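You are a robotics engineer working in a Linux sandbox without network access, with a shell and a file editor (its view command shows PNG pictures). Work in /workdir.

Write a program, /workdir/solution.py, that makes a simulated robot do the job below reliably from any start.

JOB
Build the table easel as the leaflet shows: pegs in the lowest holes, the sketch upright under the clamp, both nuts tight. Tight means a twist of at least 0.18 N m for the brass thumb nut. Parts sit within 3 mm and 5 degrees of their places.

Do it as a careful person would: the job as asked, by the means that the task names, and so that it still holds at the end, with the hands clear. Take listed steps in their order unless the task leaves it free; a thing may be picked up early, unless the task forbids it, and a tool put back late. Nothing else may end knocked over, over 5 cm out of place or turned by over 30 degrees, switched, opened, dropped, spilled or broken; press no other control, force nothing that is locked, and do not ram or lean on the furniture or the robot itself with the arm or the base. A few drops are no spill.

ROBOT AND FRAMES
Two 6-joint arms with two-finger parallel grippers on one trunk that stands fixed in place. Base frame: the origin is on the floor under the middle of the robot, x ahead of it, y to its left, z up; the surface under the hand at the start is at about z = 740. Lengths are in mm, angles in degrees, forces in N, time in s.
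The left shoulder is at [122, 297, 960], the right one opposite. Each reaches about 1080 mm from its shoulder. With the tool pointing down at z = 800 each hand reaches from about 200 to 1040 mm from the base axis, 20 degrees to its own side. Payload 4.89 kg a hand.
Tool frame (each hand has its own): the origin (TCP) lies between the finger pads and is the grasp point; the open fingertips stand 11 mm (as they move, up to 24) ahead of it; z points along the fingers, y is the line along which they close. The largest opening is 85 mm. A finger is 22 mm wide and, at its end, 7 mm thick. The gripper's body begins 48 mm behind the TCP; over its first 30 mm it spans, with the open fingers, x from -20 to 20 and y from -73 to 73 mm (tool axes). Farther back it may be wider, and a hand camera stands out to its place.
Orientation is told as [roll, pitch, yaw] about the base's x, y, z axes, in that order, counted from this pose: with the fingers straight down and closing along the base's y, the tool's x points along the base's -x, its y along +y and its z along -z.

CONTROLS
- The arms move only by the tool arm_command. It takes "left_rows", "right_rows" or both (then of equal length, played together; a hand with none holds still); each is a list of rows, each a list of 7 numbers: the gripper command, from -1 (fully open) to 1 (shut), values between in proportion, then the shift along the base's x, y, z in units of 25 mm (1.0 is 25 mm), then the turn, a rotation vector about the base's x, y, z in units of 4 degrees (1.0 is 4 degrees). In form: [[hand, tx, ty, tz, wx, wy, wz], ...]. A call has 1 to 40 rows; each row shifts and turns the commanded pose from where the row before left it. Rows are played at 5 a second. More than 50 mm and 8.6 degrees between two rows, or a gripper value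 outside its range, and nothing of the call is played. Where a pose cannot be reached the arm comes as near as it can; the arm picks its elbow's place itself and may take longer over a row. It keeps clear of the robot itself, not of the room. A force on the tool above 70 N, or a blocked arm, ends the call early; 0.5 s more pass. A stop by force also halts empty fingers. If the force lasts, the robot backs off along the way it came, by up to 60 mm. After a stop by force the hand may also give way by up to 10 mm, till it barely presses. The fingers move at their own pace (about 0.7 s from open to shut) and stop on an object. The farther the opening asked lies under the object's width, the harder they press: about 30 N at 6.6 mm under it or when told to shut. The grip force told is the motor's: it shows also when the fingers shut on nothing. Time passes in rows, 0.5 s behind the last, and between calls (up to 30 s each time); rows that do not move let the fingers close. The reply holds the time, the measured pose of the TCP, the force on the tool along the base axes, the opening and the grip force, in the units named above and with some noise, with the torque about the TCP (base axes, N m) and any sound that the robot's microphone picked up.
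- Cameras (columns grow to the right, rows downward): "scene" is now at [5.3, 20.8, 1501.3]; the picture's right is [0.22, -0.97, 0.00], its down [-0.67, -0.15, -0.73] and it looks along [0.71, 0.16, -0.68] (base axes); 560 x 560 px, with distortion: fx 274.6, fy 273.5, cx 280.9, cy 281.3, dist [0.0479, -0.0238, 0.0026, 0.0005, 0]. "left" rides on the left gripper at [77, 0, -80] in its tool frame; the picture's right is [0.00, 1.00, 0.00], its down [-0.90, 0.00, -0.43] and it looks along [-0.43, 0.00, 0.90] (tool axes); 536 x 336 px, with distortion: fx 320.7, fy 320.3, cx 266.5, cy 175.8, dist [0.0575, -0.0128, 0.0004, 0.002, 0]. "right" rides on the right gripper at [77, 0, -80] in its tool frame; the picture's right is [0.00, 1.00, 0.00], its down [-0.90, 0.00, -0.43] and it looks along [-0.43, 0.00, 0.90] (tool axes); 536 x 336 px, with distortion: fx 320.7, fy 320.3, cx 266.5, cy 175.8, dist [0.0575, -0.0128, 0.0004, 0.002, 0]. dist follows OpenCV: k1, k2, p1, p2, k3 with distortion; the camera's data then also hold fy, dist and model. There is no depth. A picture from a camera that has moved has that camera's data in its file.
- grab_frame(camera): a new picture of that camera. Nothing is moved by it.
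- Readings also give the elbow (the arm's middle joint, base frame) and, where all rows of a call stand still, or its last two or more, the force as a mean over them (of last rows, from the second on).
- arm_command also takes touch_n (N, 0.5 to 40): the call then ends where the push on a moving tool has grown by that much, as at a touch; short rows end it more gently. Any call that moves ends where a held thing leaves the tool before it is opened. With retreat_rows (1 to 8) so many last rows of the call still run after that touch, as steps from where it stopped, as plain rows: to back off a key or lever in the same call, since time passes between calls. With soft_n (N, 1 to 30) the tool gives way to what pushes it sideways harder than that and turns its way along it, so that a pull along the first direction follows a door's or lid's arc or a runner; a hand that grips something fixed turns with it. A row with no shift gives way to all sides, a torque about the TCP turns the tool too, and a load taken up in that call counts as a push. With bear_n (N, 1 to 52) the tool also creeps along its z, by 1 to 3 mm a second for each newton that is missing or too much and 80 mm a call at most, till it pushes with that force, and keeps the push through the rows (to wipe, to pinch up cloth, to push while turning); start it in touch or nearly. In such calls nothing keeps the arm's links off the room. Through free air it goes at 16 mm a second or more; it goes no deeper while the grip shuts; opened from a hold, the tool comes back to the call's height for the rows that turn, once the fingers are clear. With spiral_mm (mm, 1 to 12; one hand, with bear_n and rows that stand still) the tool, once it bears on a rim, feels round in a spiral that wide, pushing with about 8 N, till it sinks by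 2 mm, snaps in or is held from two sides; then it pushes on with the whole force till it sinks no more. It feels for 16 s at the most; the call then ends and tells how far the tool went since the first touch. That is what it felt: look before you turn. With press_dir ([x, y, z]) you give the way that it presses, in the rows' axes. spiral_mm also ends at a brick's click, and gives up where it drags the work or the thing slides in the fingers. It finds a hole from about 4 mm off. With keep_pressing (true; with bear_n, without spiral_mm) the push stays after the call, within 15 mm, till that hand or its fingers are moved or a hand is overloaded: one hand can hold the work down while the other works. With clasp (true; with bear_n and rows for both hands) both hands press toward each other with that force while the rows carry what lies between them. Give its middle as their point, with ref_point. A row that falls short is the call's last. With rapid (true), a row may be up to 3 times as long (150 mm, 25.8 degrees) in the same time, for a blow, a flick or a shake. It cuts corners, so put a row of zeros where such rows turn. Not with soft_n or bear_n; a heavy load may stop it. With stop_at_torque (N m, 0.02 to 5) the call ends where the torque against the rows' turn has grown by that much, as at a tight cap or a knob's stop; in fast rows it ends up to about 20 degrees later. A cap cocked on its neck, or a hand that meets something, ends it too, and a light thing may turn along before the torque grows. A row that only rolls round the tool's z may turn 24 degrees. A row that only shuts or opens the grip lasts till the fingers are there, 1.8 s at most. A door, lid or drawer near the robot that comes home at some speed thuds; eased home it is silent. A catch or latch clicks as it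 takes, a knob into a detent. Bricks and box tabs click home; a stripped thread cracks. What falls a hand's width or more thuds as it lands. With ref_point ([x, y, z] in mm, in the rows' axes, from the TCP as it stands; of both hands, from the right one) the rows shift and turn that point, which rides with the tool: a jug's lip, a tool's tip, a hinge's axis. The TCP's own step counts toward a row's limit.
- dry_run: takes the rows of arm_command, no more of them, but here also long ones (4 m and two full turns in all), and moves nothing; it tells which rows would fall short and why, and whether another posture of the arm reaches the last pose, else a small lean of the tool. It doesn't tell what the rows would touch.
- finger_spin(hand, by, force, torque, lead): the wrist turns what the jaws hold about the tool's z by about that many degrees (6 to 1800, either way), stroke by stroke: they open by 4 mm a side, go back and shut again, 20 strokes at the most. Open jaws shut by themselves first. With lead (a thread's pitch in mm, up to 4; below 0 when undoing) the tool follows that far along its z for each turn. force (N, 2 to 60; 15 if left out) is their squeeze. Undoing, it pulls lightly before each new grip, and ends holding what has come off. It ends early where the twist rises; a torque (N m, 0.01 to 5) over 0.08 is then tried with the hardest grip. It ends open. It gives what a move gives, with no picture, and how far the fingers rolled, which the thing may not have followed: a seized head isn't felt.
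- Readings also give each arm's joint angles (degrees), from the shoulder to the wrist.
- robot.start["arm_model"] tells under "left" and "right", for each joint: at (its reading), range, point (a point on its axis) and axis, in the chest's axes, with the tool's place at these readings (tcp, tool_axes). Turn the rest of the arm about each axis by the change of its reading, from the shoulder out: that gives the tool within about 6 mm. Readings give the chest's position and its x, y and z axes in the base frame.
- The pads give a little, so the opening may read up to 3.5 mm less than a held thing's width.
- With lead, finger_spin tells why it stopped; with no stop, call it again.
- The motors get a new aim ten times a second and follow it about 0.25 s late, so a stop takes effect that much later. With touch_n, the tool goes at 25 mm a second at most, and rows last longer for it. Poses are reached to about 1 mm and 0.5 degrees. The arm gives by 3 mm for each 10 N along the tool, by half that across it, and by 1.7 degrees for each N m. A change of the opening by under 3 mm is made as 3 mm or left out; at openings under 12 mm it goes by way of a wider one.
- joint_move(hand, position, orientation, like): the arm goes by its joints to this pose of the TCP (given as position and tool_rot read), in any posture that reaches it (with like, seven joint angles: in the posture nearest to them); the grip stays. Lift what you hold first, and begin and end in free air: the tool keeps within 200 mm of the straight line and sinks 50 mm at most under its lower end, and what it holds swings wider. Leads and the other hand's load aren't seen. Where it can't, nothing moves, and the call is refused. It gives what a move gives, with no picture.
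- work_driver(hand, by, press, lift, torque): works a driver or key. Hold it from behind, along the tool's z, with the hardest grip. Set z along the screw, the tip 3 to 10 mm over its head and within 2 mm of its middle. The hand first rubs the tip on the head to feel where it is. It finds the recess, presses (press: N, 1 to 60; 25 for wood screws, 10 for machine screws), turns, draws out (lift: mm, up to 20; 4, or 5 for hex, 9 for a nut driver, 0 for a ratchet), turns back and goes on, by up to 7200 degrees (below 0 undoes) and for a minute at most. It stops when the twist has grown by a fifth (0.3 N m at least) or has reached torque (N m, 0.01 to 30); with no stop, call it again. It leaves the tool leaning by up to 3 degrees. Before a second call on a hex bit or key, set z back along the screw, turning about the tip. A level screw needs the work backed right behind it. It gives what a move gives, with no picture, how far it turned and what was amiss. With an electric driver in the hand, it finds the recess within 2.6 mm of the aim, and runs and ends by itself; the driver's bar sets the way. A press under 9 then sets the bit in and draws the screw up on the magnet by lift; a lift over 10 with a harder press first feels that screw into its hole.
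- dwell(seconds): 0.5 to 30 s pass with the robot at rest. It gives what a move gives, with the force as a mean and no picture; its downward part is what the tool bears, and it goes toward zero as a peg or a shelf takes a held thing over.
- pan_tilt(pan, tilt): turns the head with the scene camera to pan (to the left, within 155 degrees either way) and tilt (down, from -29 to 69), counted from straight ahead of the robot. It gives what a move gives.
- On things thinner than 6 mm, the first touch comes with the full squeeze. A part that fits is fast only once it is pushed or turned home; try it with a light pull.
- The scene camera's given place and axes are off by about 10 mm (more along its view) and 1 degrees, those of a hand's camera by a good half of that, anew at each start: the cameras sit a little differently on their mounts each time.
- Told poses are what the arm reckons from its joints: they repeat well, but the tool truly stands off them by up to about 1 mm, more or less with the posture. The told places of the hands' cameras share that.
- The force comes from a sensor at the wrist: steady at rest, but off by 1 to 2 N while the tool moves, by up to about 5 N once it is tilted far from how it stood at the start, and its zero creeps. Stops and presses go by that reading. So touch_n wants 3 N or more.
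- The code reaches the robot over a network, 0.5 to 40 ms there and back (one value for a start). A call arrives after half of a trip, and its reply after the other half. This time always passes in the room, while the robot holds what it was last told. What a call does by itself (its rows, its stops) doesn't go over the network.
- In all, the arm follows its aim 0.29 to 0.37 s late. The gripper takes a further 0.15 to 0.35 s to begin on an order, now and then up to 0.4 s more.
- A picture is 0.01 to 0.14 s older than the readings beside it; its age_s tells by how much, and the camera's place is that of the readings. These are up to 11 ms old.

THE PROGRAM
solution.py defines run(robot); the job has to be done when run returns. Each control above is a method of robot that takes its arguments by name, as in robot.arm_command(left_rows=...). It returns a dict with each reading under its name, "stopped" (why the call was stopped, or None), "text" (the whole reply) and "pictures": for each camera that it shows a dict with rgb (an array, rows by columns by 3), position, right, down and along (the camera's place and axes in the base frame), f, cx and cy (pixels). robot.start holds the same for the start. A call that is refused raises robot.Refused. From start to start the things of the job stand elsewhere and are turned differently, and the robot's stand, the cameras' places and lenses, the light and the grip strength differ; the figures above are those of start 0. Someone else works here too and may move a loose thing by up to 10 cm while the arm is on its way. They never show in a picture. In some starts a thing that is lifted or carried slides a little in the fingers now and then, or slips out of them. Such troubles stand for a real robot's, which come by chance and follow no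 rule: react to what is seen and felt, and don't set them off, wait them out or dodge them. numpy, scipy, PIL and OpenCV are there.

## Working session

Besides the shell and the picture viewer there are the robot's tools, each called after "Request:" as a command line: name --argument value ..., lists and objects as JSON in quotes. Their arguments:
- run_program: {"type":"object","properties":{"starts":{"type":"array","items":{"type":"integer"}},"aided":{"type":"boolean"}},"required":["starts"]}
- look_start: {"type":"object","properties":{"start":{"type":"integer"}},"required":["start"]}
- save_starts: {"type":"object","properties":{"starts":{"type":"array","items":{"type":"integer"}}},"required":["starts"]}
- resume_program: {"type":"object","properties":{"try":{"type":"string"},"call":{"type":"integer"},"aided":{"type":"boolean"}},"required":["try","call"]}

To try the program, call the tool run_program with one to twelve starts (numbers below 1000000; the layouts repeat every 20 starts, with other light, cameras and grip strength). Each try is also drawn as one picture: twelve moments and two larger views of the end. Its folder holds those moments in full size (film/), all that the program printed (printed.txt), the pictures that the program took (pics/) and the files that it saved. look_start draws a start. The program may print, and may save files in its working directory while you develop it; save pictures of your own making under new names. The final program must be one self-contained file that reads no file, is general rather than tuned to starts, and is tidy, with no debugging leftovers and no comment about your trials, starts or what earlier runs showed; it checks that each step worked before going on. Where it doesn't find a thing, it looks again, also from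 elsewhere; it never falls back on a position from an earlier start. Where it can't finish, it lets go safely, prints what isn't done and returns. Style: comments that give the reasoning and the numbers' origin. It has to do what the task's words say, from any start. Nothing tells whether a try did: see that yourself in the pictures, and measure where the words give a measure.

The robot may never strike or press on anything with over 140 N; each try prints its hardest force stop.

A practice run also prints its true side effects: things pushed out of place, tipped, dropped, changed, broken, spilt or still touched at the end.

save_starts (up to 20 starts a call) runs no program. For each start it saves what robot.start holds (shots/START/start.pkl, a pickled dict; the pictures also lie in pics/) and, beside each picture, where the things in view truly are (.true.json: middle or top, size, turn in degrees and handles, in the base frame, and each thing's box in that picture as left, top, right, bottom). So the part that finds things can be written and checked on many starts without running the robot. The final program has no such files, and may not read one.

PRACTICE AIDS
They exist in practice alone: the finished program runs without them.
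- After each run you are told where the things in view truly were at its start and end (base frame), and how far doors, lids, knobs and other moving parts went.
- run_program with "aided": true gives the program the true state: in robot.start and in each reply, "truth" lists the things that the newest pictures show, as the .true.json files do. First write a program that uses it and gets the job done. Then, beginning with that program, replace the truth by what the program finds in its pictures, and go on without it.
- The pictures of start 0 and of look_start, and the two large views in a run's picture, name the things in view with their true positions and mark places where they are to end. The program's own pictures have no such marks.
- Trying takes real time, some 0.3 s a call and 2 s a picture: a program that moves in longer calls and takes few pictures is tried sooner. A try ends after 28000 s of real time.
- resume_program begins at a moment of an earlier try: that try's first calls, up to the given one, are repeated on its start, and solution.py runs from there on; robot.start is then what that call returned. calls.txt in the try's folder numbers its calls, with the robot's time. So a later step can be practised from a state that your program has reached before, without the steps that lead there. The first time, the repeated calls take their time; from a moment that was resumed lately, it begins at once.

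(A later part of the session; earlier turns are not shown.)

View /workdir/m0.png

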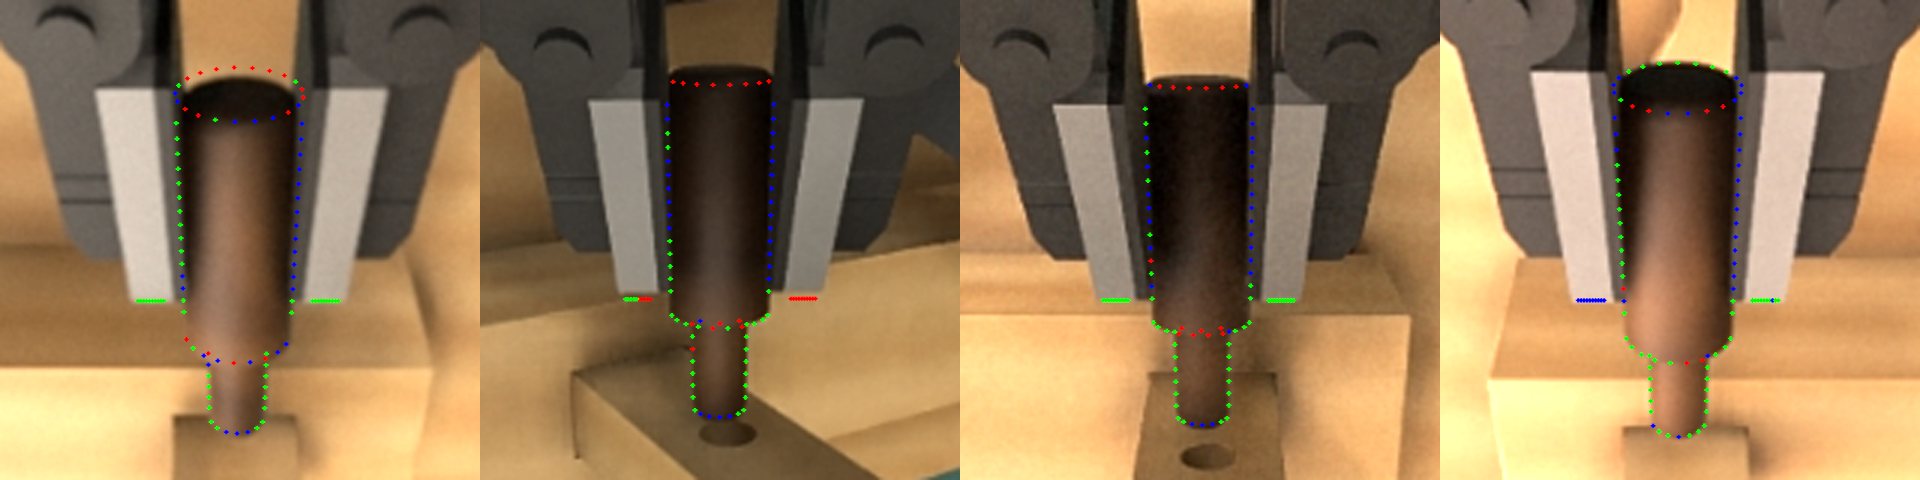

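```bash
cd /workdir/dev; cat > t_pads.py <<'E'
from t_hand import *
def calviews(run,side):
    L=[l.split() for l in open(f'/workdir/runs/{run}/log.txt') if ' measure '+side in l]
    if not L: return None
    tm=float(L[0][0]); n=int(L[0][3]); ds=[(p,pickle.load(open(p,'rb'))) for p in sorted(glob.glob(f'/workdir/runs/{run}/v*.pkl'))]
    ps=[p for p,d in ds if d['side']==side and d['time']<=tm+.1][-n:]
    mount=next((d['mount'] for p,d in ds if d['side']==side and d['time']>tm+.1),None)
    if mount is None: return None
    W,arm,_=load(None,ps[0]); vs=[]
    for p in ps:
        d=pickle.load(open(p,'rb')); arm.pose,arm.width=d['tool'],d['width']; vs.append(View(d,arm))
    return W,arm,vs,mount
if __name__=='__main__':
    ims=[]
    for run,side in (('034_start70','left'),('034_start70','right'),('028_start58','left'),('034_start68','left')):
        W,arm,vs,mount=calviews(run,side); arm.mount=mount
        for v in vs[:2]:
            v.hang(); v.blind[:]=False
            ims.append(zoom(v,[Thing('pads',v.tool,pad_shape(v.width))],apply(v.tool,(0,v.width/2,tip_reach(v.width)-14)),half=48,s=5)[::-1,::-1].copy())
    mont(ims,'/workdir/m0.png',4,1,flip=False,gain=1.6)
E
python3 t_pads.py
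```

```text
(no output)
```

View /workdir/m0.png

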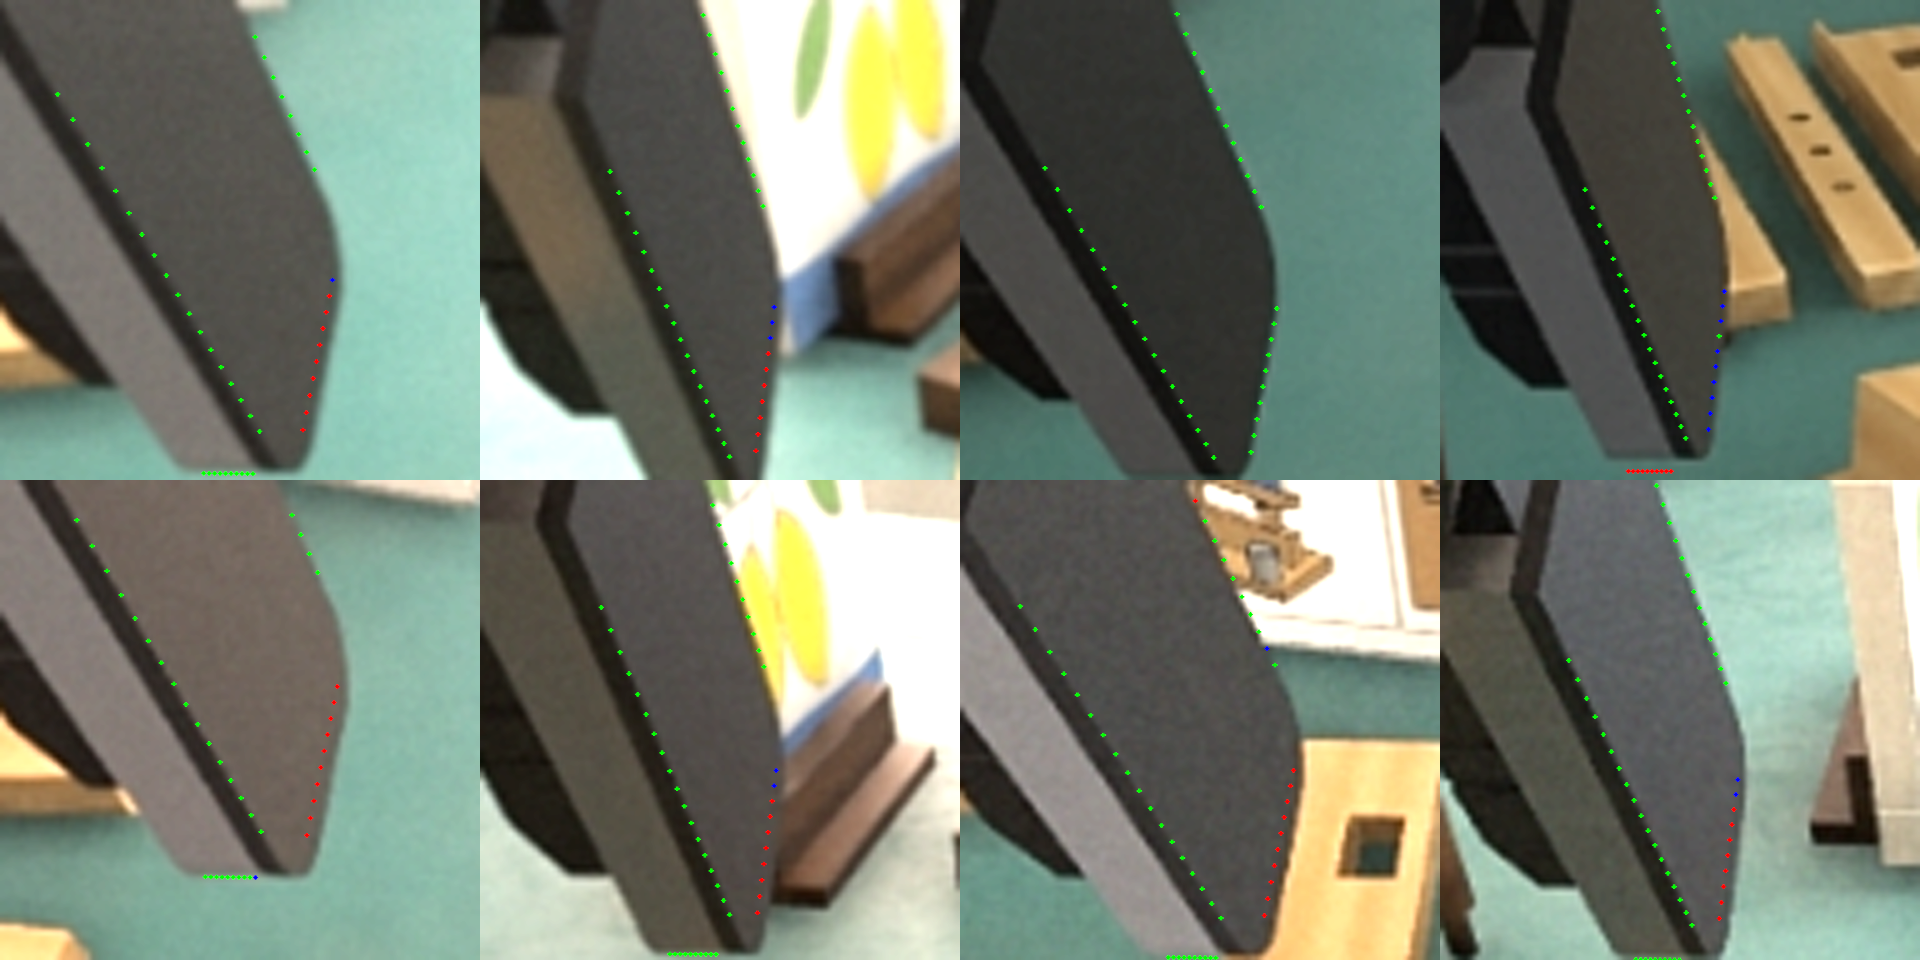

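```bash
cd /workdir/dev; cat > t_pads2.py <<'E'
from t_pads import *
import multiprocessing as mp,os
def edge_sets(width,p):
    tip=tip_reach(width); out=[]
    def S(f):
        s=Shape()
        for side in (-1,1): f(s,side,side*(width/2+0.1))
        return s
    return [S(lambda s,side,y:[s.edge((x,y,tip-32),(x,y,tip-4),-side*Y,step=1.5) for x in (-11,11)]),
            S(lambda s,side,y:s.edge((-8,y,tip+p[0]),(8,y,tip+p[0]),-side*Y,step=1.5)),
            S(lambda s,side,y:s.edge((11,y+side*1.0,tip-1.2),(11,y+side*6.2,tip-1.2),X,step=0.5))]
def one(a):
    r=calviews(*a)
    if r is None: return None
    W,arm,vs,mount=r; arm.mount=mount
    for v in vs: v.hang()
    base=W.base.pose; screens=W.solids([W.base])
    # base only
    for reaches in ((20,14,8,4,2.5),(5,2.5,2.5)):
        def poses(x):
            cam=arm.mount@twist(x[:6]); return [inv(v.tool@twist(s)@cam)@base@shift(*x[6:9])@rz(x[9]) for v,s in zip(vs,x[10:].reshape(-1,6))]
        x,tr=adjust([(v,SHAPES['base'],screens) for v in vs],poses,[8,8,8,1,1,1,10,10,3,3]+[.5,.5,.5,.1,.1,.1]*len(vs),reaches)
        base,arm.mount=base@shift(*x[6:9])@rz(x[9]),arm.mount@twist(x[:6])
    only=arm.mount; arm.mount=mount
    # pads with a free end edge
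    for v in vs: v.hang(); v.blind[:]=False
    res=[]
    for z0 in (0,1):
        sig=[(v,s,()) for v in vs for s in edge_sets(v.width,[z0])]
        x,tr=adjust(sig,lambda x:[inv(mount)@shift(*x[:3])@shift(0,0,x[3]*(k==1)) for v in vs for k in range(3)],[3,3,3,2],(4,2.5,2.5))
        res.append((share(tr,.6),x[:3],x[3]+z0))
    sh,off,end=max(res,key=lambda r:r[0])
    return a,sh,off,end,only[:3,3]-(mount[:3,3]-off)
if __name__=='__main__':
    A=[(os.path.basename(r),s) for r in sorted(glob.glob('/workdir/runs/028_*')+glob.glob('/workdir/runs/034_*')+glob.glob('/workdir/runs/026_*')) for s in('left','right')]
    with mp.Pool(2) as P: R=[r for r in P.map(one,A) if r]
    for r in R: print(r[0][0][-2:],r[0][1][0],'%.2f'%r[1],r[2].round(1),'end %.2f'%r[3],'base-only minus pads',r[4].round(1))
    D=np.array([r[4] for r in R]); print('end',np.median([r[3] for r in R]),np.std([r[3] for r in R]),'diff',np.median(D,0),D.mean(0),D.std(0))
E
OMP_NUM_THREADS=1 OPENBLAS_NUM_THREADS=1 python3 t_pads2.py
```

```text
40 l 0.58 [-0.  0. -2.] end 1.89 base-only minus pads [ 1.1  0.7 -3. ]
40 r 0.37 [ 0.1  0.  -0.1] end -0.25 base-only minus pads [ 0.9  0.3 -0.2]
42 l 0.85 [ 0. -0. -0.] end 1.91 base-only minus pads [-0.1 -0.1 -1.4]
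42 r 0.64 [ 0.1  0.  -2. ] end 2.54 base-only minus pads [ 0.9 -0.3 -4.4]
46 l 0.41 [ 0.  -0.   0.3] end -0.32 base-only minus pads [0.9 0.4 1.9]
46 r 0.86 [-0.   0.  -2.1] end 2.13 base-only minus pads [-0.5  0.  -2. ]
47 l 0.90 [-0.   0.  -2.1] end 2.11 base-only minus pads [ 0.3  0.6 -1.5]
47 r 0.88 [-0.  0. -2.] end 1.97 base-only minus pads [ 0.1 -0.4 -1.6]
48 l 0.96 [ 0.  -0.  -2.1] end 2.09 base-only minus pads [ 0.1  0.2 -1.2]
48 r 0.93 [-0.   0.  -2.1] end 2.09 base-only minus pads [-0.2 -0.1 -2. ]
49 l 0.94 [-0.  0. -2.] end 2.02 base-only minus pads [-0.2  0.  -1.8]
49 r 0.90 [ 0.  -0.  -0.1] end 2.05 base-only minus pads [-0.   0.1 -1.6]
50 l 0.91 [ 0.  -0.  -0.1] end 2.05 base-only minus pads [-0.5 -0.4 -2.8]
50 r 0.89 [ 0.   0.  -0.1] end 2.07 base-only minus pads [-0.3  1.4 -2.4]
51 l 0.74 [-0.  -0.   0.2] end -0.24 base-only minus pads [-0.8 -0.6 -0.6]
51 r 0.86 [-0.   0.  -2.2] end 2.19 base-only minus pads [-0.8  1.5 -2.2]
52 l 0.68 [ 0.   0.  -1.9] end 1.84 base-only minus pads [-0.1  0.6 -4.7]
52 r 0.53 [ 0.  -0.   0.2] end -0.40 base-only minus pads [ 0.8 -0.1 -1.3]
55 l 0.90 [-0.  0. -2.] end 2.02 base-only minus pads [-0.4  0.2 -1.9]
55 r 0.85 [ 0.   0.  -2.1] end 2.09 base-only minus pads [ 0.1  0.2 -1.6]
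56 l 0.91 [ 0.  -0.  -1.8] end 1.91 base-only minus pads [-0.5  0.3 -1.9]
56 r 0.87 [-0.   0.  -2.4] end 2.32 base-only minus pads [-0.5 -0.  -3.4]
57 l 0.77 [ 1.   0.6 -1.4] end 2.51 base-only minus pads [ 2.2  0.9 -2.4]
57 r 0.91 [ 0.  -0.  -0.1] end 2.22 base-only minus pads [ 1.  -2.5 -1.4]
58 l 0.90 [ 0. -0. -0.] end 1.91 base-only minus pads [-0.5 -0.1 -1.6]
58 r 0.88 [ 0. -0. -0.] end 2.08 base-only minus pads [-0.2  0.7 -0.8]
61 l 0.87 [ 0.  -0.  -0.1] end 2.17 base-only minus pads [-0.3 -0.1 -1.8]
61 r 0.92 [ 0. -0. -0.] end 2.09 base-only minus pads [ 0.4 -1.  -0.7]
64 l 0.93 [ 0.  0. -0.] end 1.97 base-only minus pads [-0.5 -1.  -1.5]
64 r 0.88 [ 0.  0. -0.] end 1.88 base-only minus pads [-0.   0.2 -1.6]
65 l 0.90 [-0. -0. -2.] end 1.97 base-only minus pads [-0.2  0.2 -1.6]
65 r 0.90 [ 0.  0. -0.] end 2.10 base-only minus pads [-0.   0.1 -1.3]
66 l 0.84 [ 0.  -0.  -0.1] end 1.96 base-only minus pads [ 0.   1.2 -2.1]
66 r 0.90 [ 0.  0. -0.] end 2.26 base-only minus pads [-0.1 -0.1 -1.8]
67 l 0.95 [ 0.  -0.  -0.1] end 1.95 base-only minus pads [ 0.   0.3 -1.5]
67 r 0.93 [ 0.  0. -0.] end 2.20 base-only minus pads [-0.1  0.2 -1.7]
68 l 0.96 [ 0.  -0.  -0.1] end 2.05 base-only minus pads [-0.   0.2 -1.7]
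68 r 0.84 [-0.  0. -2.] end 1.96 base-only minus pads [ 0.3  0.2 -1.6]
69 l 0.86 [ 0.  -0.  -0.1] end 2.15 base-only minus pads [-0.2  0.5 -2.8]
69 r 0.85 [ 0.  -0.  -0.1] end 2.08 base-only minus pads [-0.2 -0.1 -2.6]
70 l 0.78 [ 0.1 -0.  -0.1] end 1.81 base-only minus pads [-0.2  0.3 -1.5]
70 r 0.73 [ 0.   0.  -1.9] end 1.94 base-only minus pads [ 0.2 -0.3 -1.6]
end 2.0498616703207455 0.7120531173216047 diff [-0.09  0.16 -1.64] [ 0.04  0.1  -1.79] [0.57 0.65 1.04]
```

```bash
cd /workdir/dev; python3 - <<'E'
from ed import sub,between
sub('p5_arm.py','''        s.edge((-8, y, tip), (8, y, tip), -side * Y, step=1.5)
        s.edge((11, y + side * 1.0, tip - 1.2), (11, y + side * 6.2, tip - 1.2), X, step=0.5)''','''        s.edge((-8, y, tip + 0.2), (8, y, tip + 0.2), -side * Y, step=1.5)
        # The camera sees the finger's end where its rounded corner turns away.
        s.edge((11, y + side * 1.0, tip - 3), (11, y + side * 6.2, tip - 3), X, step=0.5)''')
sub('p7_sight.py','''    for reaches in ((20, 14, 8, 4, 2.5), (5, 2.5, 2.5)):
        pads = [copy.copy(v) for v in views if len(reaches) == 3]''','''    for reaches, with_pads in (((20, 14, 8, 4, 2.5), False), ((10, 5, 2.5, 2.5), True)):
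        pads = [copy.copy(v) for v in views if with_pads]''')
sub('p7_sight.py','''    return base, share(traces[:len(views)])''','''    log("  pads", share(traces[len(views):]))  #DEV
    return base, share(traces[:len(views)])''')
E
cat > t_pads3.py <<'E'
from t_pads import *
import multiprocessing as mp,os
def one(a):
    r=calviews(*a)
    if r is None: return None
    W,arm,vs,mount=r; L=[]; g['log']=lambda *a:L.append(a[1]); out=[]
    for m in (arm.mount,CAMERA):
        arm.mount=m
        for v in vs: v.hang()
        b,e=calibrate(arm,vs,W.base.pose,W.solids([W.base])); out.append(arm.mount)
    return a,e,L,(out[0]-mount)[:3,3],(out[1]-out[0])[:3,3],b[2,3]
if __name__=='__main__':
    A=[(os.path.basename(r),s) for r in sorted(glob.glob('/workdir/runs/028_*')+glob.glob('/workdir/runs/034_*')+glob.glob('/workdir/runs/026_*')) for s in('left','right')]
    with mp.Pool(2) as P: R=[r for r in P.map(one,A) if r]
    for r in R: print(r[0][0][-2:],r[0][1][0],'%.2f'%r[1],np.round(r[2],2),r[3].round(1),r[4].round(1),'%.1f'%r[5])
E
OMP_NUM_THREADS=1 OPENBLAS_NUM_THREADS=1 python3 t_pads3.py
```

```text
40 l 0.97 [0.9  0.79] [ 1.5  1.2 -1. ] [-1.3  1.   1.3] 738.9
40 r 0.94 [0.89 0.89] [ 1.4 -0.3  0.7] [ 0. -0. -0.] 740.0
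42 l 0.98 [0.93 0.93] [-0.  -0.1 -1.6] [ 0. -0.  0.] 740.2
42 r 0.98 [0.92 0.92] [ 1.4 -1.5 -2.1] [-0. -0.  0.] 740.1
46 l 0.97 [0.87 0.87] [1.4 1.2 1.7] [ 0.  0. -0.] 740.0
46 r 0.98 [0.91 0.91] [ 0.1 -0.1  0.3] [ 0. -0. -0.] 739.9
47 l 0.98 [0.96 0.96] [ 0.1 -0.1  0.4] [-0.  0. -0.] 740.3
47 r 0.97 [0.89 0.89] [ 0.1 -0.1  0.3] [-0. -0.  0.] 740.3
48 l 0.97 [0.98 0.98] [0.1 0.  0.3] [ 0. -0. -0.] 739.8
48 r 0.98 [0.96 0.96] [ 0.1 -0.1  0.3] [ 0.  0. -0.] 740.4
49 l 0.98 [0.96 0.96] [0.  0.  0.2] [-0.  0. -0.] 739.8
49 r 0.98 [0.93 0.93] [-0.   0.1 -1.8] [ 0. -0. -0.] 740.4
50 l 0.98 [0.93 0.93] [-0.  -0.1 -1.8] [ 0. -0. -0.] 740.1
50 r 0.98 [0.92 0.92] [-0.   0.  -1.7] [-0. -0. -0.] 739.6
51 l 0.97 [0.93 0.93] [ 0.  -0.1  0.3] [-0. -0.  0.] 739.9
51 r 0.96 [0.94 0.94] [ 0.  -0.1  0.3] [-0.  0. -0.] 740.1
52 l 0.95 [0.5  0.49] [-1.   0.1 -0.3] [ 0.  0. -0.] 738.8
52 r 0.97 [0.89 0.89] [ 1.5 -1.1 -0.9] [0. 0. 0.] 740.0
55 l 0.97 [0.92 0.92] [ 0.  -0.   0.2] [ 0.  0. -0.] 740.0
55 r 0.97 [0.89 0.89] [0.  0.  0.2] [ 0. -0.  0.] 740.1
56 l 0.97 [0.93 0.93] [-0.1  0.1  0.1] [-0. -0. -0.] 740.5
56 r 0.95 [0.91 0.91] [0.1 0.  0.4] [-0. -0.  0.] 740.3
57 l 0.98 [0.93 0.93] [ 0.3 -2.  -2.2] [ 0. -0.  0.] 740.0
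57 r 0.99 [0.93 0.93] [ 0.   0.1 -1.8] [-0. -0. -0.] 739.7
58 l 0.96 [0.91 0.91] [-0.  -0.1 -1.7] [ 0. -0. -0.] 740.8
58 r 0.97 [0.91 0.91] [ 0.   0.1 -1.8] [ 0. -0.  0.] 740.5
61 l 0.96 [0.9 0.9] [-0.  -0.1 -1.8] [-0.  0. -0.] 740.3
61 r 0.97 [0.94 0.94] [-0.   0.1 -1.8] [-0.  0. -0.] 740.3
64 l 0.98 [0.94 0.94] [-0.  -0.1 -1.7] [0. 0. 0.] 740.1
64 r 0.98 [0.92 0.92] [-0.1  0.  -1.7] [ 0.  0. -0.] 739.9
65 l 0.96 [0.95 0.95] [ 0.  -0.1  0.2] [0. 0. 0.] 739.7
65 r 0.96 [0.94 0.94] [-0.   0.1 -1.8] [-0. -0.  0.] 739.9
66 l 0.98 [0.87 0.87] [-0.1 -0.1 -1.7] [0. 0. 0.] 739.7
66 r 0.98 [0.91 0.91] [ 0.   0.1 -1.9] [ 0. -0.  0.] 739.8
67 l 0.97 [0.96 0.96] [-0.  -0.1 -1.7] [ 0. -0. -0.] 739.9
67 r 0.98 [0.94 0.94] [ 0.   0.1 -1.9] [-0. -0. -0.] 739.8
68 l 0.96 [0.96 0.96] [-0.  -0.1 -1.7] [-0. -0.  0.] 740.1
68 r 0.95 [0.9 0.9] [-0.  -0.   0.2] [ 0. -0.  0.] 739.7
69 l 0.98 [0.91 0.91] [ 0.  -0.1 -1.8] [-0.  0.  0.] 740.0
69 r 0.97 [0.87 0.87] [-0.   0.1 -1.8] [0. 0. 0.] 739.7
70 l 0.95 [0.87 0.87] [-0.1 -0.1 -1.6] [-0. -0. -0.] 740.5
70 r 0.97 [0.88 0.88] [-0.1  0.1  0.2] [-0. -0.  0.] 739.9
```

```bash
cd /workdir/dev; python3 - <<'E'
from ed import sub,between
between('p7_sight.py','def calibrate(','    return base, share(traces[:len(views)])','''def calibrate(arm, views, base, screens=()):
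    """Measure the camera's mount and the base's pose together from views of the base, and
    in a second round also from the finger pads, which tie the camera to the TCP. Each view
    may be off by the arm's own error: 0.5 mm and 0.1 degrees. Returns the base's pose and
    the share of its edges that were met."""
    pads = [(copy.copy(v), pad_shape(v.width), ()) for v in views]
    for view, _, _ in pads:
        view.blind = np.zeros_like(view.blind)

    def base_at(x):
        return base @ shift(*x[6:9]) @ rz(x[9])

    def poses(x):
        camera = arm.mount @ twist(x[:6])
        return [inv(v.tool @ twist(slip) @ camera) @ base_at(x)
                for v, slip in zip(views, x[10:].reshape(-1, 6))] + [inv(camera)] * len(pads)

    def by_pads(mount):
        x, traces = adjust(pads, lambda x: [inv(moved(mount, x))] * len(pads), [3, 3, 3], (6, 3, 2.5))
        return share(traces), moved(mount, x)

    sigma = [5, 5, 8, 0.8, 0.8, 0.8, 10, 10, 1.5, 3] + [0.5, 0.5, 0.5, 0.1, 0.1, 0.1] * len(views)
    for more, reaches in (([], (20, 14, 8, 4, 2.5)), (pads, (5, 2.5, 2.5))):
        if more:    # a pad has parallel edges 1 mm apart, so its fit starts from several sides
            starts = [moved(arm.mount, step) for step in itertools.product((-2, 2), (0,), (-3, 0, 3))]
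            arm.mount = max(map(by_pads, starts), key=lambda found: found[0])[1]
            for view in views:
                view.hang()
        x, traces = adjust([(v, SHAPES["base"], screens) for v in views] + more, poses, sigma, reaches)
        base, arm.mount = base_at(x), arm.mount @ twist(x[:6])
        for view in views:
            view.hang()
    log("  pads", share(traces[len(views):]))  #DEV
''')
E
sed -n '/^def calibrate/,$p' p7_sight.py | tail -8; cat ed.py; time OMP_NUM_THREADS=1 OPENBLAS_NUM_THREADS=1 python3 t_pads3.py | awk '{print $1,$2,$3,$4,$5,$NF}' | tr '\n' ';'
```

```text
            for view in views:
                view.hang()
        x, traces = adjust([(v, SHAPES["base"], screens) for v in views] + more, poses, sigma, reaches)
        base, arm.mount = base_at(x), arm.mount @ twist(x[:6])
        for view in views:
            view.hang()
    log("  pads", share(traces[len(views):]))  #DEV
    return base, share(traces[:len(views)])
def sub(f,old,new):
    s=open(f).read(); assert s.count(old)==1,(f,old,s.count(old)); open(f,'w').write(s.replace(old,new))
def between(f,a,b,new):
    s=open(f).read(); i=s.index(a); j=s.index(b,i) if b else len(s); open(f,'w').write(s[:i]+new+s[j:])
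40 l 0.97 [0.9 0.9] 740.3;40 r 0.94 [0.89 0.89] 740.0;42 l 0.98 [0.93 0.93] 740.2;42 r 0.98 [0.92 0.92] 740.1;46 l 0.97 [0.87 0.87] 740.0;46 r 0.98 [0.91 0.91] 739.9;47 l 0.98 [0.96 0.96] 740.3;47 r 0.97 [0.89 0.89] 740.3;48 l 0.97 [0.98 0.98] 739.8;48 r 0.98 [0.96 0.96] 740.4;49 l 0.98 [0.96 0.96] 739.8;49 r 0.98 [0.93 0.93] 740.4;50 l 0.98 [0.93 0.93] 740.1;50 r 0.98 [0.92 0.92] 739.6;51 l 0.97 [0.93 0.93] 739.9;51 r 0.96 [0.94 0.94] 740.1;52 l 0.96 [0.96 0.96] 740.1;52 r 0.97 [0.89 0.89] 740.0;55 l 0.97 [0.92 0.92] 740.0;55 r 0.97 [0.89 0.89] 740.1;56 l 0.97 [0.93 0.93] 740.5;56 r 0.95 [0.92 0.92] 740.3;57 l 0.98 [0.93 0.93] 740.0;57 r 0.99 [0.93 0.93] 739.7;58 l 0.96 [0.91 0.91] 740.8;58 r 0.97 [0.91 0.91] 740.5;61 l 0.96 [0.9 0.9] 740.3;61 r 0.97 [0.94 0.94] 740.3;64 l 0.98 [0.94 0.94] 740.1;64 r 0.98 [0.92 0.92] 739.9;65 l 0.96 [0.95 0.95] 739.6;65 r 0.96 [0.94 0.94] 739.9;66 l 0.98 [0.87 0.87] 739.7;66 r 0.98 [0.91 0.91] 739.8;67 l 0.97 [0.96 0.96] 739.9;67 r 0.98 [0.94 0.94] 739.8;68 l 0.97 [0.96 0.96] 740.1;68 r 0.95 [0.9 0.9] 739.6;69 l 0.98 [0.91 0.91] 740.0;69 r 0.97 [0.87 0.87] 739.7;70 l 0.95 [0.87 0.87] 740.5;70 r 0.98 [0.88 0.88] 739.9;
real	0m31.240s
user	0m57.388s
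sys	0m1.048s
```

```bash
cd /workdir; grep -h 'since the first touch' runs/0*/log.txt | cut -c1-330; grep -h -i 'peg' shots/10/pics/*scene*.true.json | head -3; python3 - <<'E'
import json,glob
for f in glob.glob('/workdir/shots/10/pics/*.true.json')[:1]:
    d=json.load(open(f)); d=d if isinstance(d,list) else d.get('things',d)
    for t in d:
        if 'peg' in str(t)[:60]: print(t)
E
```

```text
 312.9    # left ['the left tool went since the first touch: [7.1, 0.9, 1.7]', 'stopped in row 5 (left hand): it sank and bears again, or is held from two sides'] [-9.7 -2.2  1.3] 13.90
 493.9    # left ['the left tool went since the first touch: [5.1, 1.6, 1.1]', 'stopped in row 5 (left hand): it sank and bears again, or is held from two sides'] [-13.   -0.9   6. ] 13.70
 601.7    # right ['the right tool went since the first touch: [1.8, 0.8, -0.5]'] [-11.9  -5.4   2.2] 13.70
 774.1    # right ['the right tool went since the first touch: [5.1, 5.1, -4.1]', 'stopped in row 5 (right hand): it sank and bears again, or is held from two sides'] [-10.7  -4.8   2. ] 13.70
{"time_s": 0.0, "things": [{"name": "easel base", "centre": [947.0, 27.0, 770.0], "size": [240.0, 160.0, 61.0], "yaw": -166.0, "tilt": 0, "foot_top_z": [740.0, 801.0], "box": [290, 228, 333, 268]}, {"name": "canvas ledge", "centre": [679.0, 411.0, 749.0], "size": [200.0, 50.0, 18.0], "yaw": -89.0, "tilt": 0, "foot_top_z": [740.0, 758.0], "box": [187, 274, 239, 289]}, {"name": "sketched canvas", "centre": [806.0, -231.0, 811.0], "size": [178.0, 16.0, 127.0], "yaw": -88.0, "tilt": 0, "foot_top_z": [748.0, 875.0], "box": [348, 249, 402, 277]}, {"name": "canvas clamp", "centre": [777.0, 324.0, 749.0], "size": [164.0, 50.0, 18.0], "yaw": -83.0, "tilt": 0, "foot_top_z": [740.0, 758.0], "box": [220, 262, 258, 273]}, {"name":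 "top rail", "centre": [845.0, 370.0, 746.0], "size": [170.0, 24.0, 12.0], "yaw": -90.0, "tilt": 0, "foot_top_z": [740.0, 752.0], "box": [215, 253, 252, 262]}, {"name": "steel water cup", "centre": [663.0, -22.0, 765.0], "size": [48.0, 47.0, 50.0], "yaw": -105.0, "tilt": 0, "foot_top_z": [740.0, 790.0], "box": [312, 283, 325, 300]}, {"name": "easel upright", "centre": [577.0, 401.0, 748.0], "size": [22.0, 16.0, 257.0], "yaw": 2.0, "tilt": 90, "foot_top_z": [740.0, 756.0], "box": [174, 295, 240, 307]}, {"name": "ledge peg", "centre": [558.0, -217.0, 764.0], "size": [14.0, 14.0, 48.0], "yaw": 132.0, "tilt": 0, "foot_top_z": [740.0, 788.0], "box": [370, 314, 377, 325]}, {"name": "brass washer", "centre": [664.0, -142.0, 769.0], "size": [21.0, 21.0, 2.0], "yaw": -100.0, "tilt": 0, "foot_top_z": [768.0, 770.0]}, {"name": "easel upright", "centre": [625.0, 399.0, 748.0], "size": [22.0, 16.0, 257.0], "yaw": 0.0, "tilt": 90, "foot_top_z": [740.0, 756.0], "box": [181, 286, 244, 298]}, {"name": "ledge peg", "centre": [599.0, 98.0, 764.0], "size": [14.0, 14.0, 48.0], "yaw": 5.0, "tilt": 0, "foot_top_z": [740.0, 788.0], "box": [283, 296, 287, 306]}, {"name": "brass washer", "centre": [654.0, -196.0, 769.0], "size": [21.0, 21.0, 2.0], "yaw": -100.0, "tilt": 0, "foot_top_z": [768.0, 770.0]}, {"name": "brass thumb nut", "centre": [637.0, -269.0, 767.0], "size": [27.0, 27.0, 15.0], "yaw": -100.0, "tilt": 0, "foot_top_z": [760.0, 775.0], "box": [382, 300, 390, 307]}, {"name": "brass thumb nut", "centre": [692.0, -279.0, 767.0], "size": [27.0, 27.0, 15.0], "yaw": -100.0, "tilt": 0, "foot_top_z": [760.0, 775.0], "box": [383, 288, 391, 295]}, {"name": "small parts block", "centre": [675.0, -215.0, 754.0], "size": [200.0, 100.0, 28.0], "yaw": -100.0, "tilt": 0, "foot_top_z": [740.0, 768.0],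 "box": [340, 281, 397, 315]}, {"name": "canvas holder", "centre": [806.0, -231.0, 755.0], "size": [120.0, 70.0, 30.0], "yaw": -88.0, "tilt": 0, "foot_top_z": [740.0, 770.0], "box": [355, 271, 386, 282]}]}
{'name': 'ledge peg', 'centre': [558.0, -217.0, 764.0], 'size': [14.0, 14.0, 48.0], 'yaw': 132.0, 'tilt': 0, 'foot_top_z': [740.0, 788.0], 'box': [370, 314, 377, 325]}
{'name': 'ledge peg', 'centre': [599.0, 98.0, 764.0], 'size': [14.0, 14.0, 48.0], 'yaw': 5.0, 'tilt': 0, 'foot_top_z': [740.0, 788.0], 'box': [283, 296, 287, 306]}
```

```bash
cd /workdir/dev; python3 - <<'E'
from ed import sub,between
sub('p2_shapes.py','''        s = s[np.maximum((s[:, 7:10] * to_eye).sum(1), (s[:, 10:] * to_eye).sum(1)) > 0.12]
''','''        facing = np.c_[(s[:, 7:10] * to_eye).sum(1), (s[:, 10:] * to_eye).sum(1)]
        blunt = np.abs((s[:, 7:10] * s[:, 10:]).sum(1) - 0.9) < 0.09     # these show only as an outline
        s = s[(facing.max(1) > 0.12) & ~(blunt & (facing.min(1) > 0))]
''')
sub('p7_sight.py','''def share(traces, within=1.0):
    """The share of the edge points that have a step within so many pixels."""
    return sum(t.worth[np.abs(t.miss) < within].sum()''','''def share(traces):
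    """The share of the edge points that have a step within a pixel."""
    return sum(t.worth[np.abs(t.miss) < 1].sum()''')
sub('p7_sight.py',', reaches=(8, 4, 2.5), within=1.0):',', reaches=(8, 4, 2.5)):')
sub('p7_sight.py','share(traces, within)','share(traces)')
sub('p7_sight.py','[shift(), FLIP, ry(90)]),\n    "nut"','[shift(), FLIP, ry(86.3)]),\n    "nut"')
between('p7_sight.py','    def strike_out','\n\ndef inset','''    def strike_out(self, thing):
        """Leave out of further searches what a found thing covers, but for what lies on the
        block or on the front of the base."""
        for view, label in zip(self.views, self.labels):
            own = view.covered(thing.solids(), 3)
            if thing.kind == "block":
                own &= label == DARK
            if thing.kind == "base":
                own &= (label == WOOD) | ~view.covered([(thing.pose @ shift(0, -36, PLATE), (116, 40, 1))], 0)
            label[own] = FOUND
''')
sub('p8_hands.py','''    tips it sideways, which gains 4 mm of reach a degree; the thing then rights itself
    between the pads. cost says''','''    tips it sideways, which gains 4 mm of reach a degree, but may leave the thing askew
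    between the pads. cost says''')
sub('p8_hands.py','self.builds = cost < 10     # the dearer ones only serve to bring a thing nearer','self.builds = cost < 10 and not cant    # the others only serve to lay a thing elsewhere')
sub('p8_hands.py','aslant(9.75, 26.5, 135, -8, 2.5)','aslant(9.75, 26.5, 135, 8, 2.5)')
sub('p8_hands.py','if not -3.5 < arm.width - grip.width < 2 or','if not -3.5 < arm.width - grip.width < (0.8 if grip.builds else 2.5) or')
between('p8_hands.py','        def likelihood(found):','        edges, pose = trial(','''        def likelihood(found):
            """A long slide or a tilt needs more proof than a short one, and one against gravity most."""
            move = found[1] @ inv(gripped)
            slide = apply(move, pads[:3, 3]) - pads[:3, 3]
            return found[0] - 0.005 * np.linalg.norm(slide) - 0.01 * gap(shift(), move)[1] \\
                - 0.02 * max(min(slide[2], slide @ pads[:3, 2]), 0)

''')
between('p8_hands.py',"            # A peg is too short to show its tilt",'            log("  loose"','''            starts = [(x, 0) for x in (-12, -6, 6, 12)] + [(0, z) for z in (-18, -12, -6, 0, 6)]
            found = [trial((3, 0.3, 3, 0.2, 0.1, 0.2), *start) for start in starts]
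            if thing.kind not in ("peg", "upright"):    # these point away from the camera and hardly show a tilt
                found += [trial((3, 0.3, 3, 0.2, 3.7, 0.2), 0, z, tilt) for z in (-12, -6, 0) for tilt in (-8, 0, 8)]
            slid = max(found, key=likelihood)
''')
between('p9_job.py','            with self.minding([suspect]):','            log("  hunt"','''            arms = sorted(self.arms, key=lambda a: -a.sign * pose[1, 3])
            with self.minding([suspect]):
                for scale, arm in itertools.product((0.6 if suspect.kind in ROUND else 0.9, 1.15), arms):
                    if len(views) < 3:
                        views += self.close_ups(arm, suspect.middle(), scale)
''')
sub('p9_job.py','(0.62 if len(views) > 1 else 0.5)','(0.62 if len(views) > 1 else 0.75)')
between('p9_job.py',"            # A snug part's drag grows with depth.",'            drag = max(','''            # A snug part's drag is under 9 N at the first rim and grows by up to 2.5 N a mm.
            # At the end, 5 N more than the last drag show that the part is home.
            depth, at_end = fitting.gates[0] - 2 - left, left < fitting.stop + 1.5
            inside = depth > 0 and not at_end
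            push = min(fitting.push, drag + 5 if at_end else 9 + 2.5 * max(depth, 0))
            strains += force[2] > push
            if strains > (3 if inside and arm.load.kind == "upright" else 0) or left < fitting.stop - (6 if fitting.stop else 3):
                break
            if load[:3, 2] @ axes[:, 2] < np.cos(np.radians(4)):    # no fit has that much play: it rides on a rim
                break
''')
sub('p9_job.py','''        raise Trouble("the %s sticks %.0f mm short of its place" % (thing.kind, left))
''','''        # A board that is well on the uprights is left to settle: pulled, it would take them along.
        if thing.kind not in ("ledge", "clamp") or left > fitting.gates[1] - 4.5:
            raise Trouble("the %s sticks %.0f mm short of its place" % (thing.kind, left))
''')
between('p9_job.py','    def drive(self','    def approach(','''    def drive(self, arm, goal, fitting):
        """Press a peg in. Its hole catches it from 0.7 mm off only, finer than the arm steps,
        so from the rim it is felt in. Once 5 mm deep, it holds by itself."""
        arm.settle(goal @ shift(0, 0, fitting.gates[0] + 2) @ inv(arm.load.held))
        idle = arm.force, arm.torque
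        if self.press(arm, goal, fitting, idle) > fitting.gates[0] - 5:
            felt = arm.play([arm.aim] * 5, bear_n=8, spiral_mm=3.5, press_dir=[float(v) for v in -goal[:3, 2]])
            log("  spiral", untwist(inv(goal) @ arm.pose @ arm.load.held), arm.force - idle[0])  #DEV
            if "sank" not in str(felt) or self.press(arm, goal, fitting, idle) > fitting.gates[0] - 5:
                raise Trouble("the peg does not find its hole")

    def poke(self, arm, peg):
        """Push a peg on with the shut fingers' foremost corner. It may take 15 N, and at
        about that it slides in a weak grip."""
        axis, start = peg[:3, 2], arm.aim
        corner = apply(start, (-10 * np.sign(start[:3, 0] @ axis), 0, 23))
        before = moved(start, apply(peg, (0, 0, 48 + 6)) - corner)
        arm.line(moved(start, 12 * axis))
        arm.jaws(0)
        if not arm.line(before, 5, touch_n=6):
            arm.line(moved(before, -30 * axis), 1.2, touch_n=20)
        log("  poked", untwist(inv(before) @ arm.pose), arm.force)  #DEV
        arm.line(moved(arm.pose, 14 * axis), 8)
        arm.line(moved(start, 12 * axis), 8)
        arm.jaws(26)

''')
between('p9_job.py','    def inspect(self','    def screw(self','''    def inspect(self, arm, thing, goal):
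        """The pose that a part was to end in, and how far it stands out of it now that it is
        let go, by a new picture; if that does not show it, by pictures from other sides too."""
        thing.pose, views = goal, [arm.look()]
        if thing.kind == "peg":     # the push may have moved the base
            thing.pose = goal = self.sight_easel(views) @ goal
        for look_again in (False, True):
            if look_again:
                self.other(arm).back_out()
                views += self.close_ups(arm, thing.middle())
            pivot = goal @ shift(0, 0, thing.hull()[:, 2].mean())
            trials = [(height, *fit(views, [Thing(thing.kind, goal @ shift(0, 0, height))], pivot, (2, 2, 3, 1, 1, 1), self.solids([thing])))
                      for height in (0, 5, 10)]
            height, move, edges = max(trials, key=lambda trial: trial[2] - 0.02 * trial[0])
            found = move @ goal @ shift(0, 0, height)
            log("  result", untwist(inv(goal) @ found), edges, [round(float(t[2]), 2) for t in trials])  #DEV
            shot("done_" + thing.kind, views[0], [t for t in self.built() if t is not thing] + [Thing(thing.kind, found)])  #DEV
            if edges > 0.45:
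                return goal, (inv(goal) @ found)[2, 3]
        raise Trouble("the %s is not seen in its place" % thing.kind)

    def finish(self, arm, goal, fitting):
        """Tighten the load if it is a nut, else take the push off it, and let go.
        Returns False for a nut that is not tight."""
        tight = arm.load.kind != "nut" or self.screw(arm, goal)
        if arm.load.kind != "nut":
            arm.line(moved(arm.pose, goal[:3, 2] * 0.5))
        self.let_go(arm, arm.pose @ shift(0, 0, -fitting.retreat))
        return tight

    def seat(self, arm, place):
        """Build the load in and let go. One that then shows short of its place is pressed
        on where it is. Pictures tell that to 1.5 mm for a peg, else to 2.5 mm."""
        thing, fitting, helper = arm.load, FITTINGS[arm.load.kind], self.other(arm)
        goal = self.approach(arm, place)
        (self.drive if thing.kind == "peg" else self.insert)(arm, goal, fitting)
        held = thing.held
        tight = self.finish(arm, goal, fitting)
        for last in (False, False, True):
            goal, proud = self.inspect(arm, thing, goal)
            found = goal @ shift(0, 0, max(proud, 0))
            # A washer that hangs on its stud's thread is run down by the nut.
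            home = tight and proud < {"peg": 1.5, "washer": np.inf}.get(thing.kind, 2.5)
            if home or last or gap(arm.aim, found @ inv(held))[0] > fitting.retreat + 30:
                break
            log("  AGAIN", proud, tight)  #DEV
            arm.way_out = arm.aim
            if thing.kind == "peg":
                self.poke(arm, found)
            elif not arm.line(found @ inv(held), 5, touch_n=6):
                arm.jaws(0)
                arm.load, thing.held = thing, held
                if thing.kind != "nut":
                    self.press(arm, goal, fitting._replace(push=fitting.push + 4), (arm.force, arm.torque))
                tight = self.finish(arm, goal, fitting)
            arm.back_out()
        if not tight or (proud > 3 and not home):
            self.flaws.append("a %s is %s" % (thing.kind, "%.0f mm short of its place" % proud if tight else "not tight"))
        thing.place = EASEL @ inv(FEET) @ place if thing.kind == "upright" else place
        for part in self.built():
            part.pose = self.base.pose @ part.place
        helper.back_out()
        self.park(helper)

''')
sub('p9_job.py','''    def sight_easel(self, views, but=None):
        easel = [t for t in self.built() if t is not but]
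''','''    def sight_easel(self, views):
        """Find what is built so far in new pictures, and return how it has moved."""
        easel = self.built()
''')
sub('p9_job.py','''            raise Trouble("the easel is not where it was")
        self.move_easel(move)
''','''            raise Trouble("the easel is not where it was")
        self.move_easel(move)
        return move
''')
E
python3 t_67.py | tail -6; (OMP_NUM_THREADS=1 OPENBLAS_NUM_THREADS=1 python3 t_plan.py 0 1 2 3 4 5 6 7 8 9 > /tmp/pa.txt 2>&1 & OMP_NUM_THREADS=1 OPENBLAS_NUM_THREADS=1 python3 t_plan.py 10 11 12 13 14 15 16 17 18 19 > /tmp/pb.txt 2>&1; wait); cat /tmp/pa.txt /tmp/pb.txt | cut -c1-200
```

```text
10 -0.71 13.350817648766224
10 -0.71 11.992827311217184
[ 590.   -450.    750.55] 2 2
[ 590.   -450.    750.55] 2 2
[ 590.   -450.    750.55] 2 2
340
0  bas:L0>(655,110) base(655,110,-10) | upr:L-0 upr:L-3 peg:L-8 [-61|-15,-55,42] peg:R-1 [60|-45,-55,15] led:L0 can:R-4 cla:L0 rai:L0 was:L-5 was:R-6 nut:L-2 nut:L-4 cup:L-5 rows 1129 20s
1  upr:L-2>(690,212) peg:R0>(629,-210) bas:L-2>(665,0) base(665,0,0) | upr:L-2 upr:L0 peg:L-4 [-60|15,-55,30] peg:R-3 [60|-45,-55,15] led:L0 can:R-3 cla:L-1 rai:L-8 was:R-7 was:R-5 nut:R0>(630,-210) n
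2  cup:R-1>(600,-270) peg:L-0>(630,150) bas:R-2>(615,-50) base(615,-50,0) | upr:L-1 upr:L0 peg:L-2 [-60|15,-55,30] peg:R-3 [60|-45,-55,15] led:L0 can:R-1 cla:L-0 rai:L-1 was:R-5 was:R-3 nut:R-2 nut:R0
3  bas:L0>(595,0) base(595,0,0) | upr:L-1 upr:L0 peg:L-3 [-60|15,-55,30] peg:R-2 [60|-45,-55,15] led:L-4 can:R0 cla:L0 rai:L0 was:L-5 was:R-3 nut:R-3 nut:R0 cup:R-5 rows 1131 24s
4  cup:R-2>(660,-360) bas:L-4>(665,100) base(665,100,0) | upr:L0 upr:L0 peg:L-6 [-60|15,-55,30] peg:L-5>(629,300) peg:R-5 [60|-45,-55,15] led:L-10>(698,417) led:L0 can:R-5 cla:L0 rai:L-4 was:L-6 was:R
5  upr:L-8>(774,458) bas:L-4>(585,130) base(585,130,10) | upr:L0 upr:L0 peg:L-4 [-60|15,-55,30] peg:R-3 [60|-45,-55,15] led:L0 can:R-2 cla:L0 rai:L0 was:L-4 was:L-5 nut:L-2 nut:L-2 cup:R-6 rows 1224 2
6  cup:R-0>(600,-480) bas:L-2>(615,0) base(615,0,0) | upr:L-1 upr:L0 peg:L-4 [-60|15,-55,30] peg:R-3 [60|-45,-55,15] led:L0 can:R0 cla:L-5 rai:L0 was:R-6 was:R-3 nut:R-5 nut:R0 cup:R-5 rows 1202 33s
7  bas:R0>(605,-50) base(605,-50,0) | upr:L-2 upr:L-2 peg:L-3 [-60|15,-55,30] peg:R-3 [60|-45,-55,15] led:L0 can:R0 cla:L-0 rai:L-1 was:R-4 was:R-3 nut:R-1 nut:R0 cup:R-5 rows 1125 26s
8  bas:R0>(635,-50) base(635,-50,0) | upr:L-1 upr:L-1 peg:L-3 [-60|15,-55,30] peg:R-3 [60|-45,-55,15] led:R-10 can:R0 cla:L-1 rai:L-3 was:R-5 was:R-3 nut:R-3 nut:R0 cup:R-5 rows 1127 21s
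9  bas:L0>(615,140) base(615,140,-20) | upr:L0 upr:L-1 peg:L-4 [-60|15,-55,30] peg:R-1 [60|108,-12,30] led:L-12>(608,447) led:L0 can:R-8 cla:L0 rai:L0 was:L-6 was:R-5 nut:L-2 nut:R-1 cup:L-5 rows 1194
10  cup:R0>(600,-360) peg:L0>(540,240) bas:R-6>(605,30) base(605,30,20) | upr:L-5 upr:L-19>(599,242) upr:L-1 peg:L-0 [-60|15,-55,30] peg:R-7 [61|-45,-55,15] led:L0 can:R-0 cla:L0 rai:L0 was:L-7 was:R-
11  upr:L-9>(628,392) cup:R-1>(570,-300) bas:L-5>(595,70) base(595,70,0) | upr:L0 upr:L0 peg:L-3 [-60|15,-55,30] peg:R-2 [60|-45,-55,15] led:L0 can:R-1 cla:L0 rai:L0 was:L-6 was:R-4 nut:L-8 nut:R-0 cu
12  cup:L0>(600,480) bas:L0>(605,0) base(605,0,0) | upr:L-1 upr:L-3 peg:L-3 [-60|15,-55,30] peg:R-3 [60|-45,-55,15] led:L-12 can:R0 cla:L0 rai:L0 was:L-6 was:R-3 nut:R-4 nut:R0 cup:L-6 rows 1160 27s
13  cup:R0>(600,-390) bas:L0>(615,30) base(615,30,0) | upr:L-0 upr:L-1 peg:L-6 [-60|15,-55,30] peg:R-2 [60|-45,-55,15] led:L0 can:R-1 cla:L0 rai:L0 was:R-6 was:R-3 nut:R-12>(600,240) nut:L0 nut:R-0 cu
14  bas:L-0>(595,-50) base(595,-50,0) | upr:L-3 upr:L-3 peg:L-11 [-60|15,-55,30] peg:R-3 [60|-45,-55,15] led:L0 can:R0 cla:L-0 rai:L-0 was:R-4 was:R-3 nut:R-0 nut:R0 cup:R-5 rows 1113 32s
15  bas:L0>(605,120) base(605,120,-20) | upr:L0 upr:L-0 peg:L-8 [-60|15,-35,30] peg:R-1 [60|108,-12,30] led:L0 can:R-1 cla:L0 rai:L-2 was:L-6 was:R-4 nut:L-7 nut:R-0 cup:R-6 rows 1160 31s
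16  bas:L0>(565,80) base(565,80,20) | upr:L-1 upr:L-1 peg:L-0 [-60|15,-55,30] peg:R-6 [61|-45,-55,15] led:L-4 can:R-2 cla:L-2 rai:L0 was:L-5 was:R-5 nut:L-4 nut:R-2 cup:R-5 rows 1122 22s
17  upr:L-0>(607,182) bas:R0>(595,-20) base(595,-20,0) | upr:L-1 upr:L0 peg:L-4 [-60|15,-55,30] peg:R-3 [60|-45,-55,15] led:L-0 can:R0 cla:L-0 rai:L-0 was:R-5 was:R-3 nut:R-2 nut:R0 cup:R-5 rows 1199 
18  peg:R-0>(569,-240) bas:L0>(605,40) base(605,40,20) | upr:L-0 upr:L0 peg:L-0 [-60|15,-55,30] peg:R-7 [61|-45,-55,15] led:L0 can:R-1 cla:L0 rai:L0 was:L-7 was:R-6 nut:L-5 nut:R-3 cup:R-5 rows 1178 3
19  base(618,76,6) | upr:L0 upr:L-1 peg:L-2 [-60|15,-55,30] peg:R-3 [60|-45,-55,15] led:L0 can:R-1 cla:L0 rai:L0 was:L-5 was:R-5 nut:L-2 nut:L-3 cup:R-5 rows 1060 23s
```

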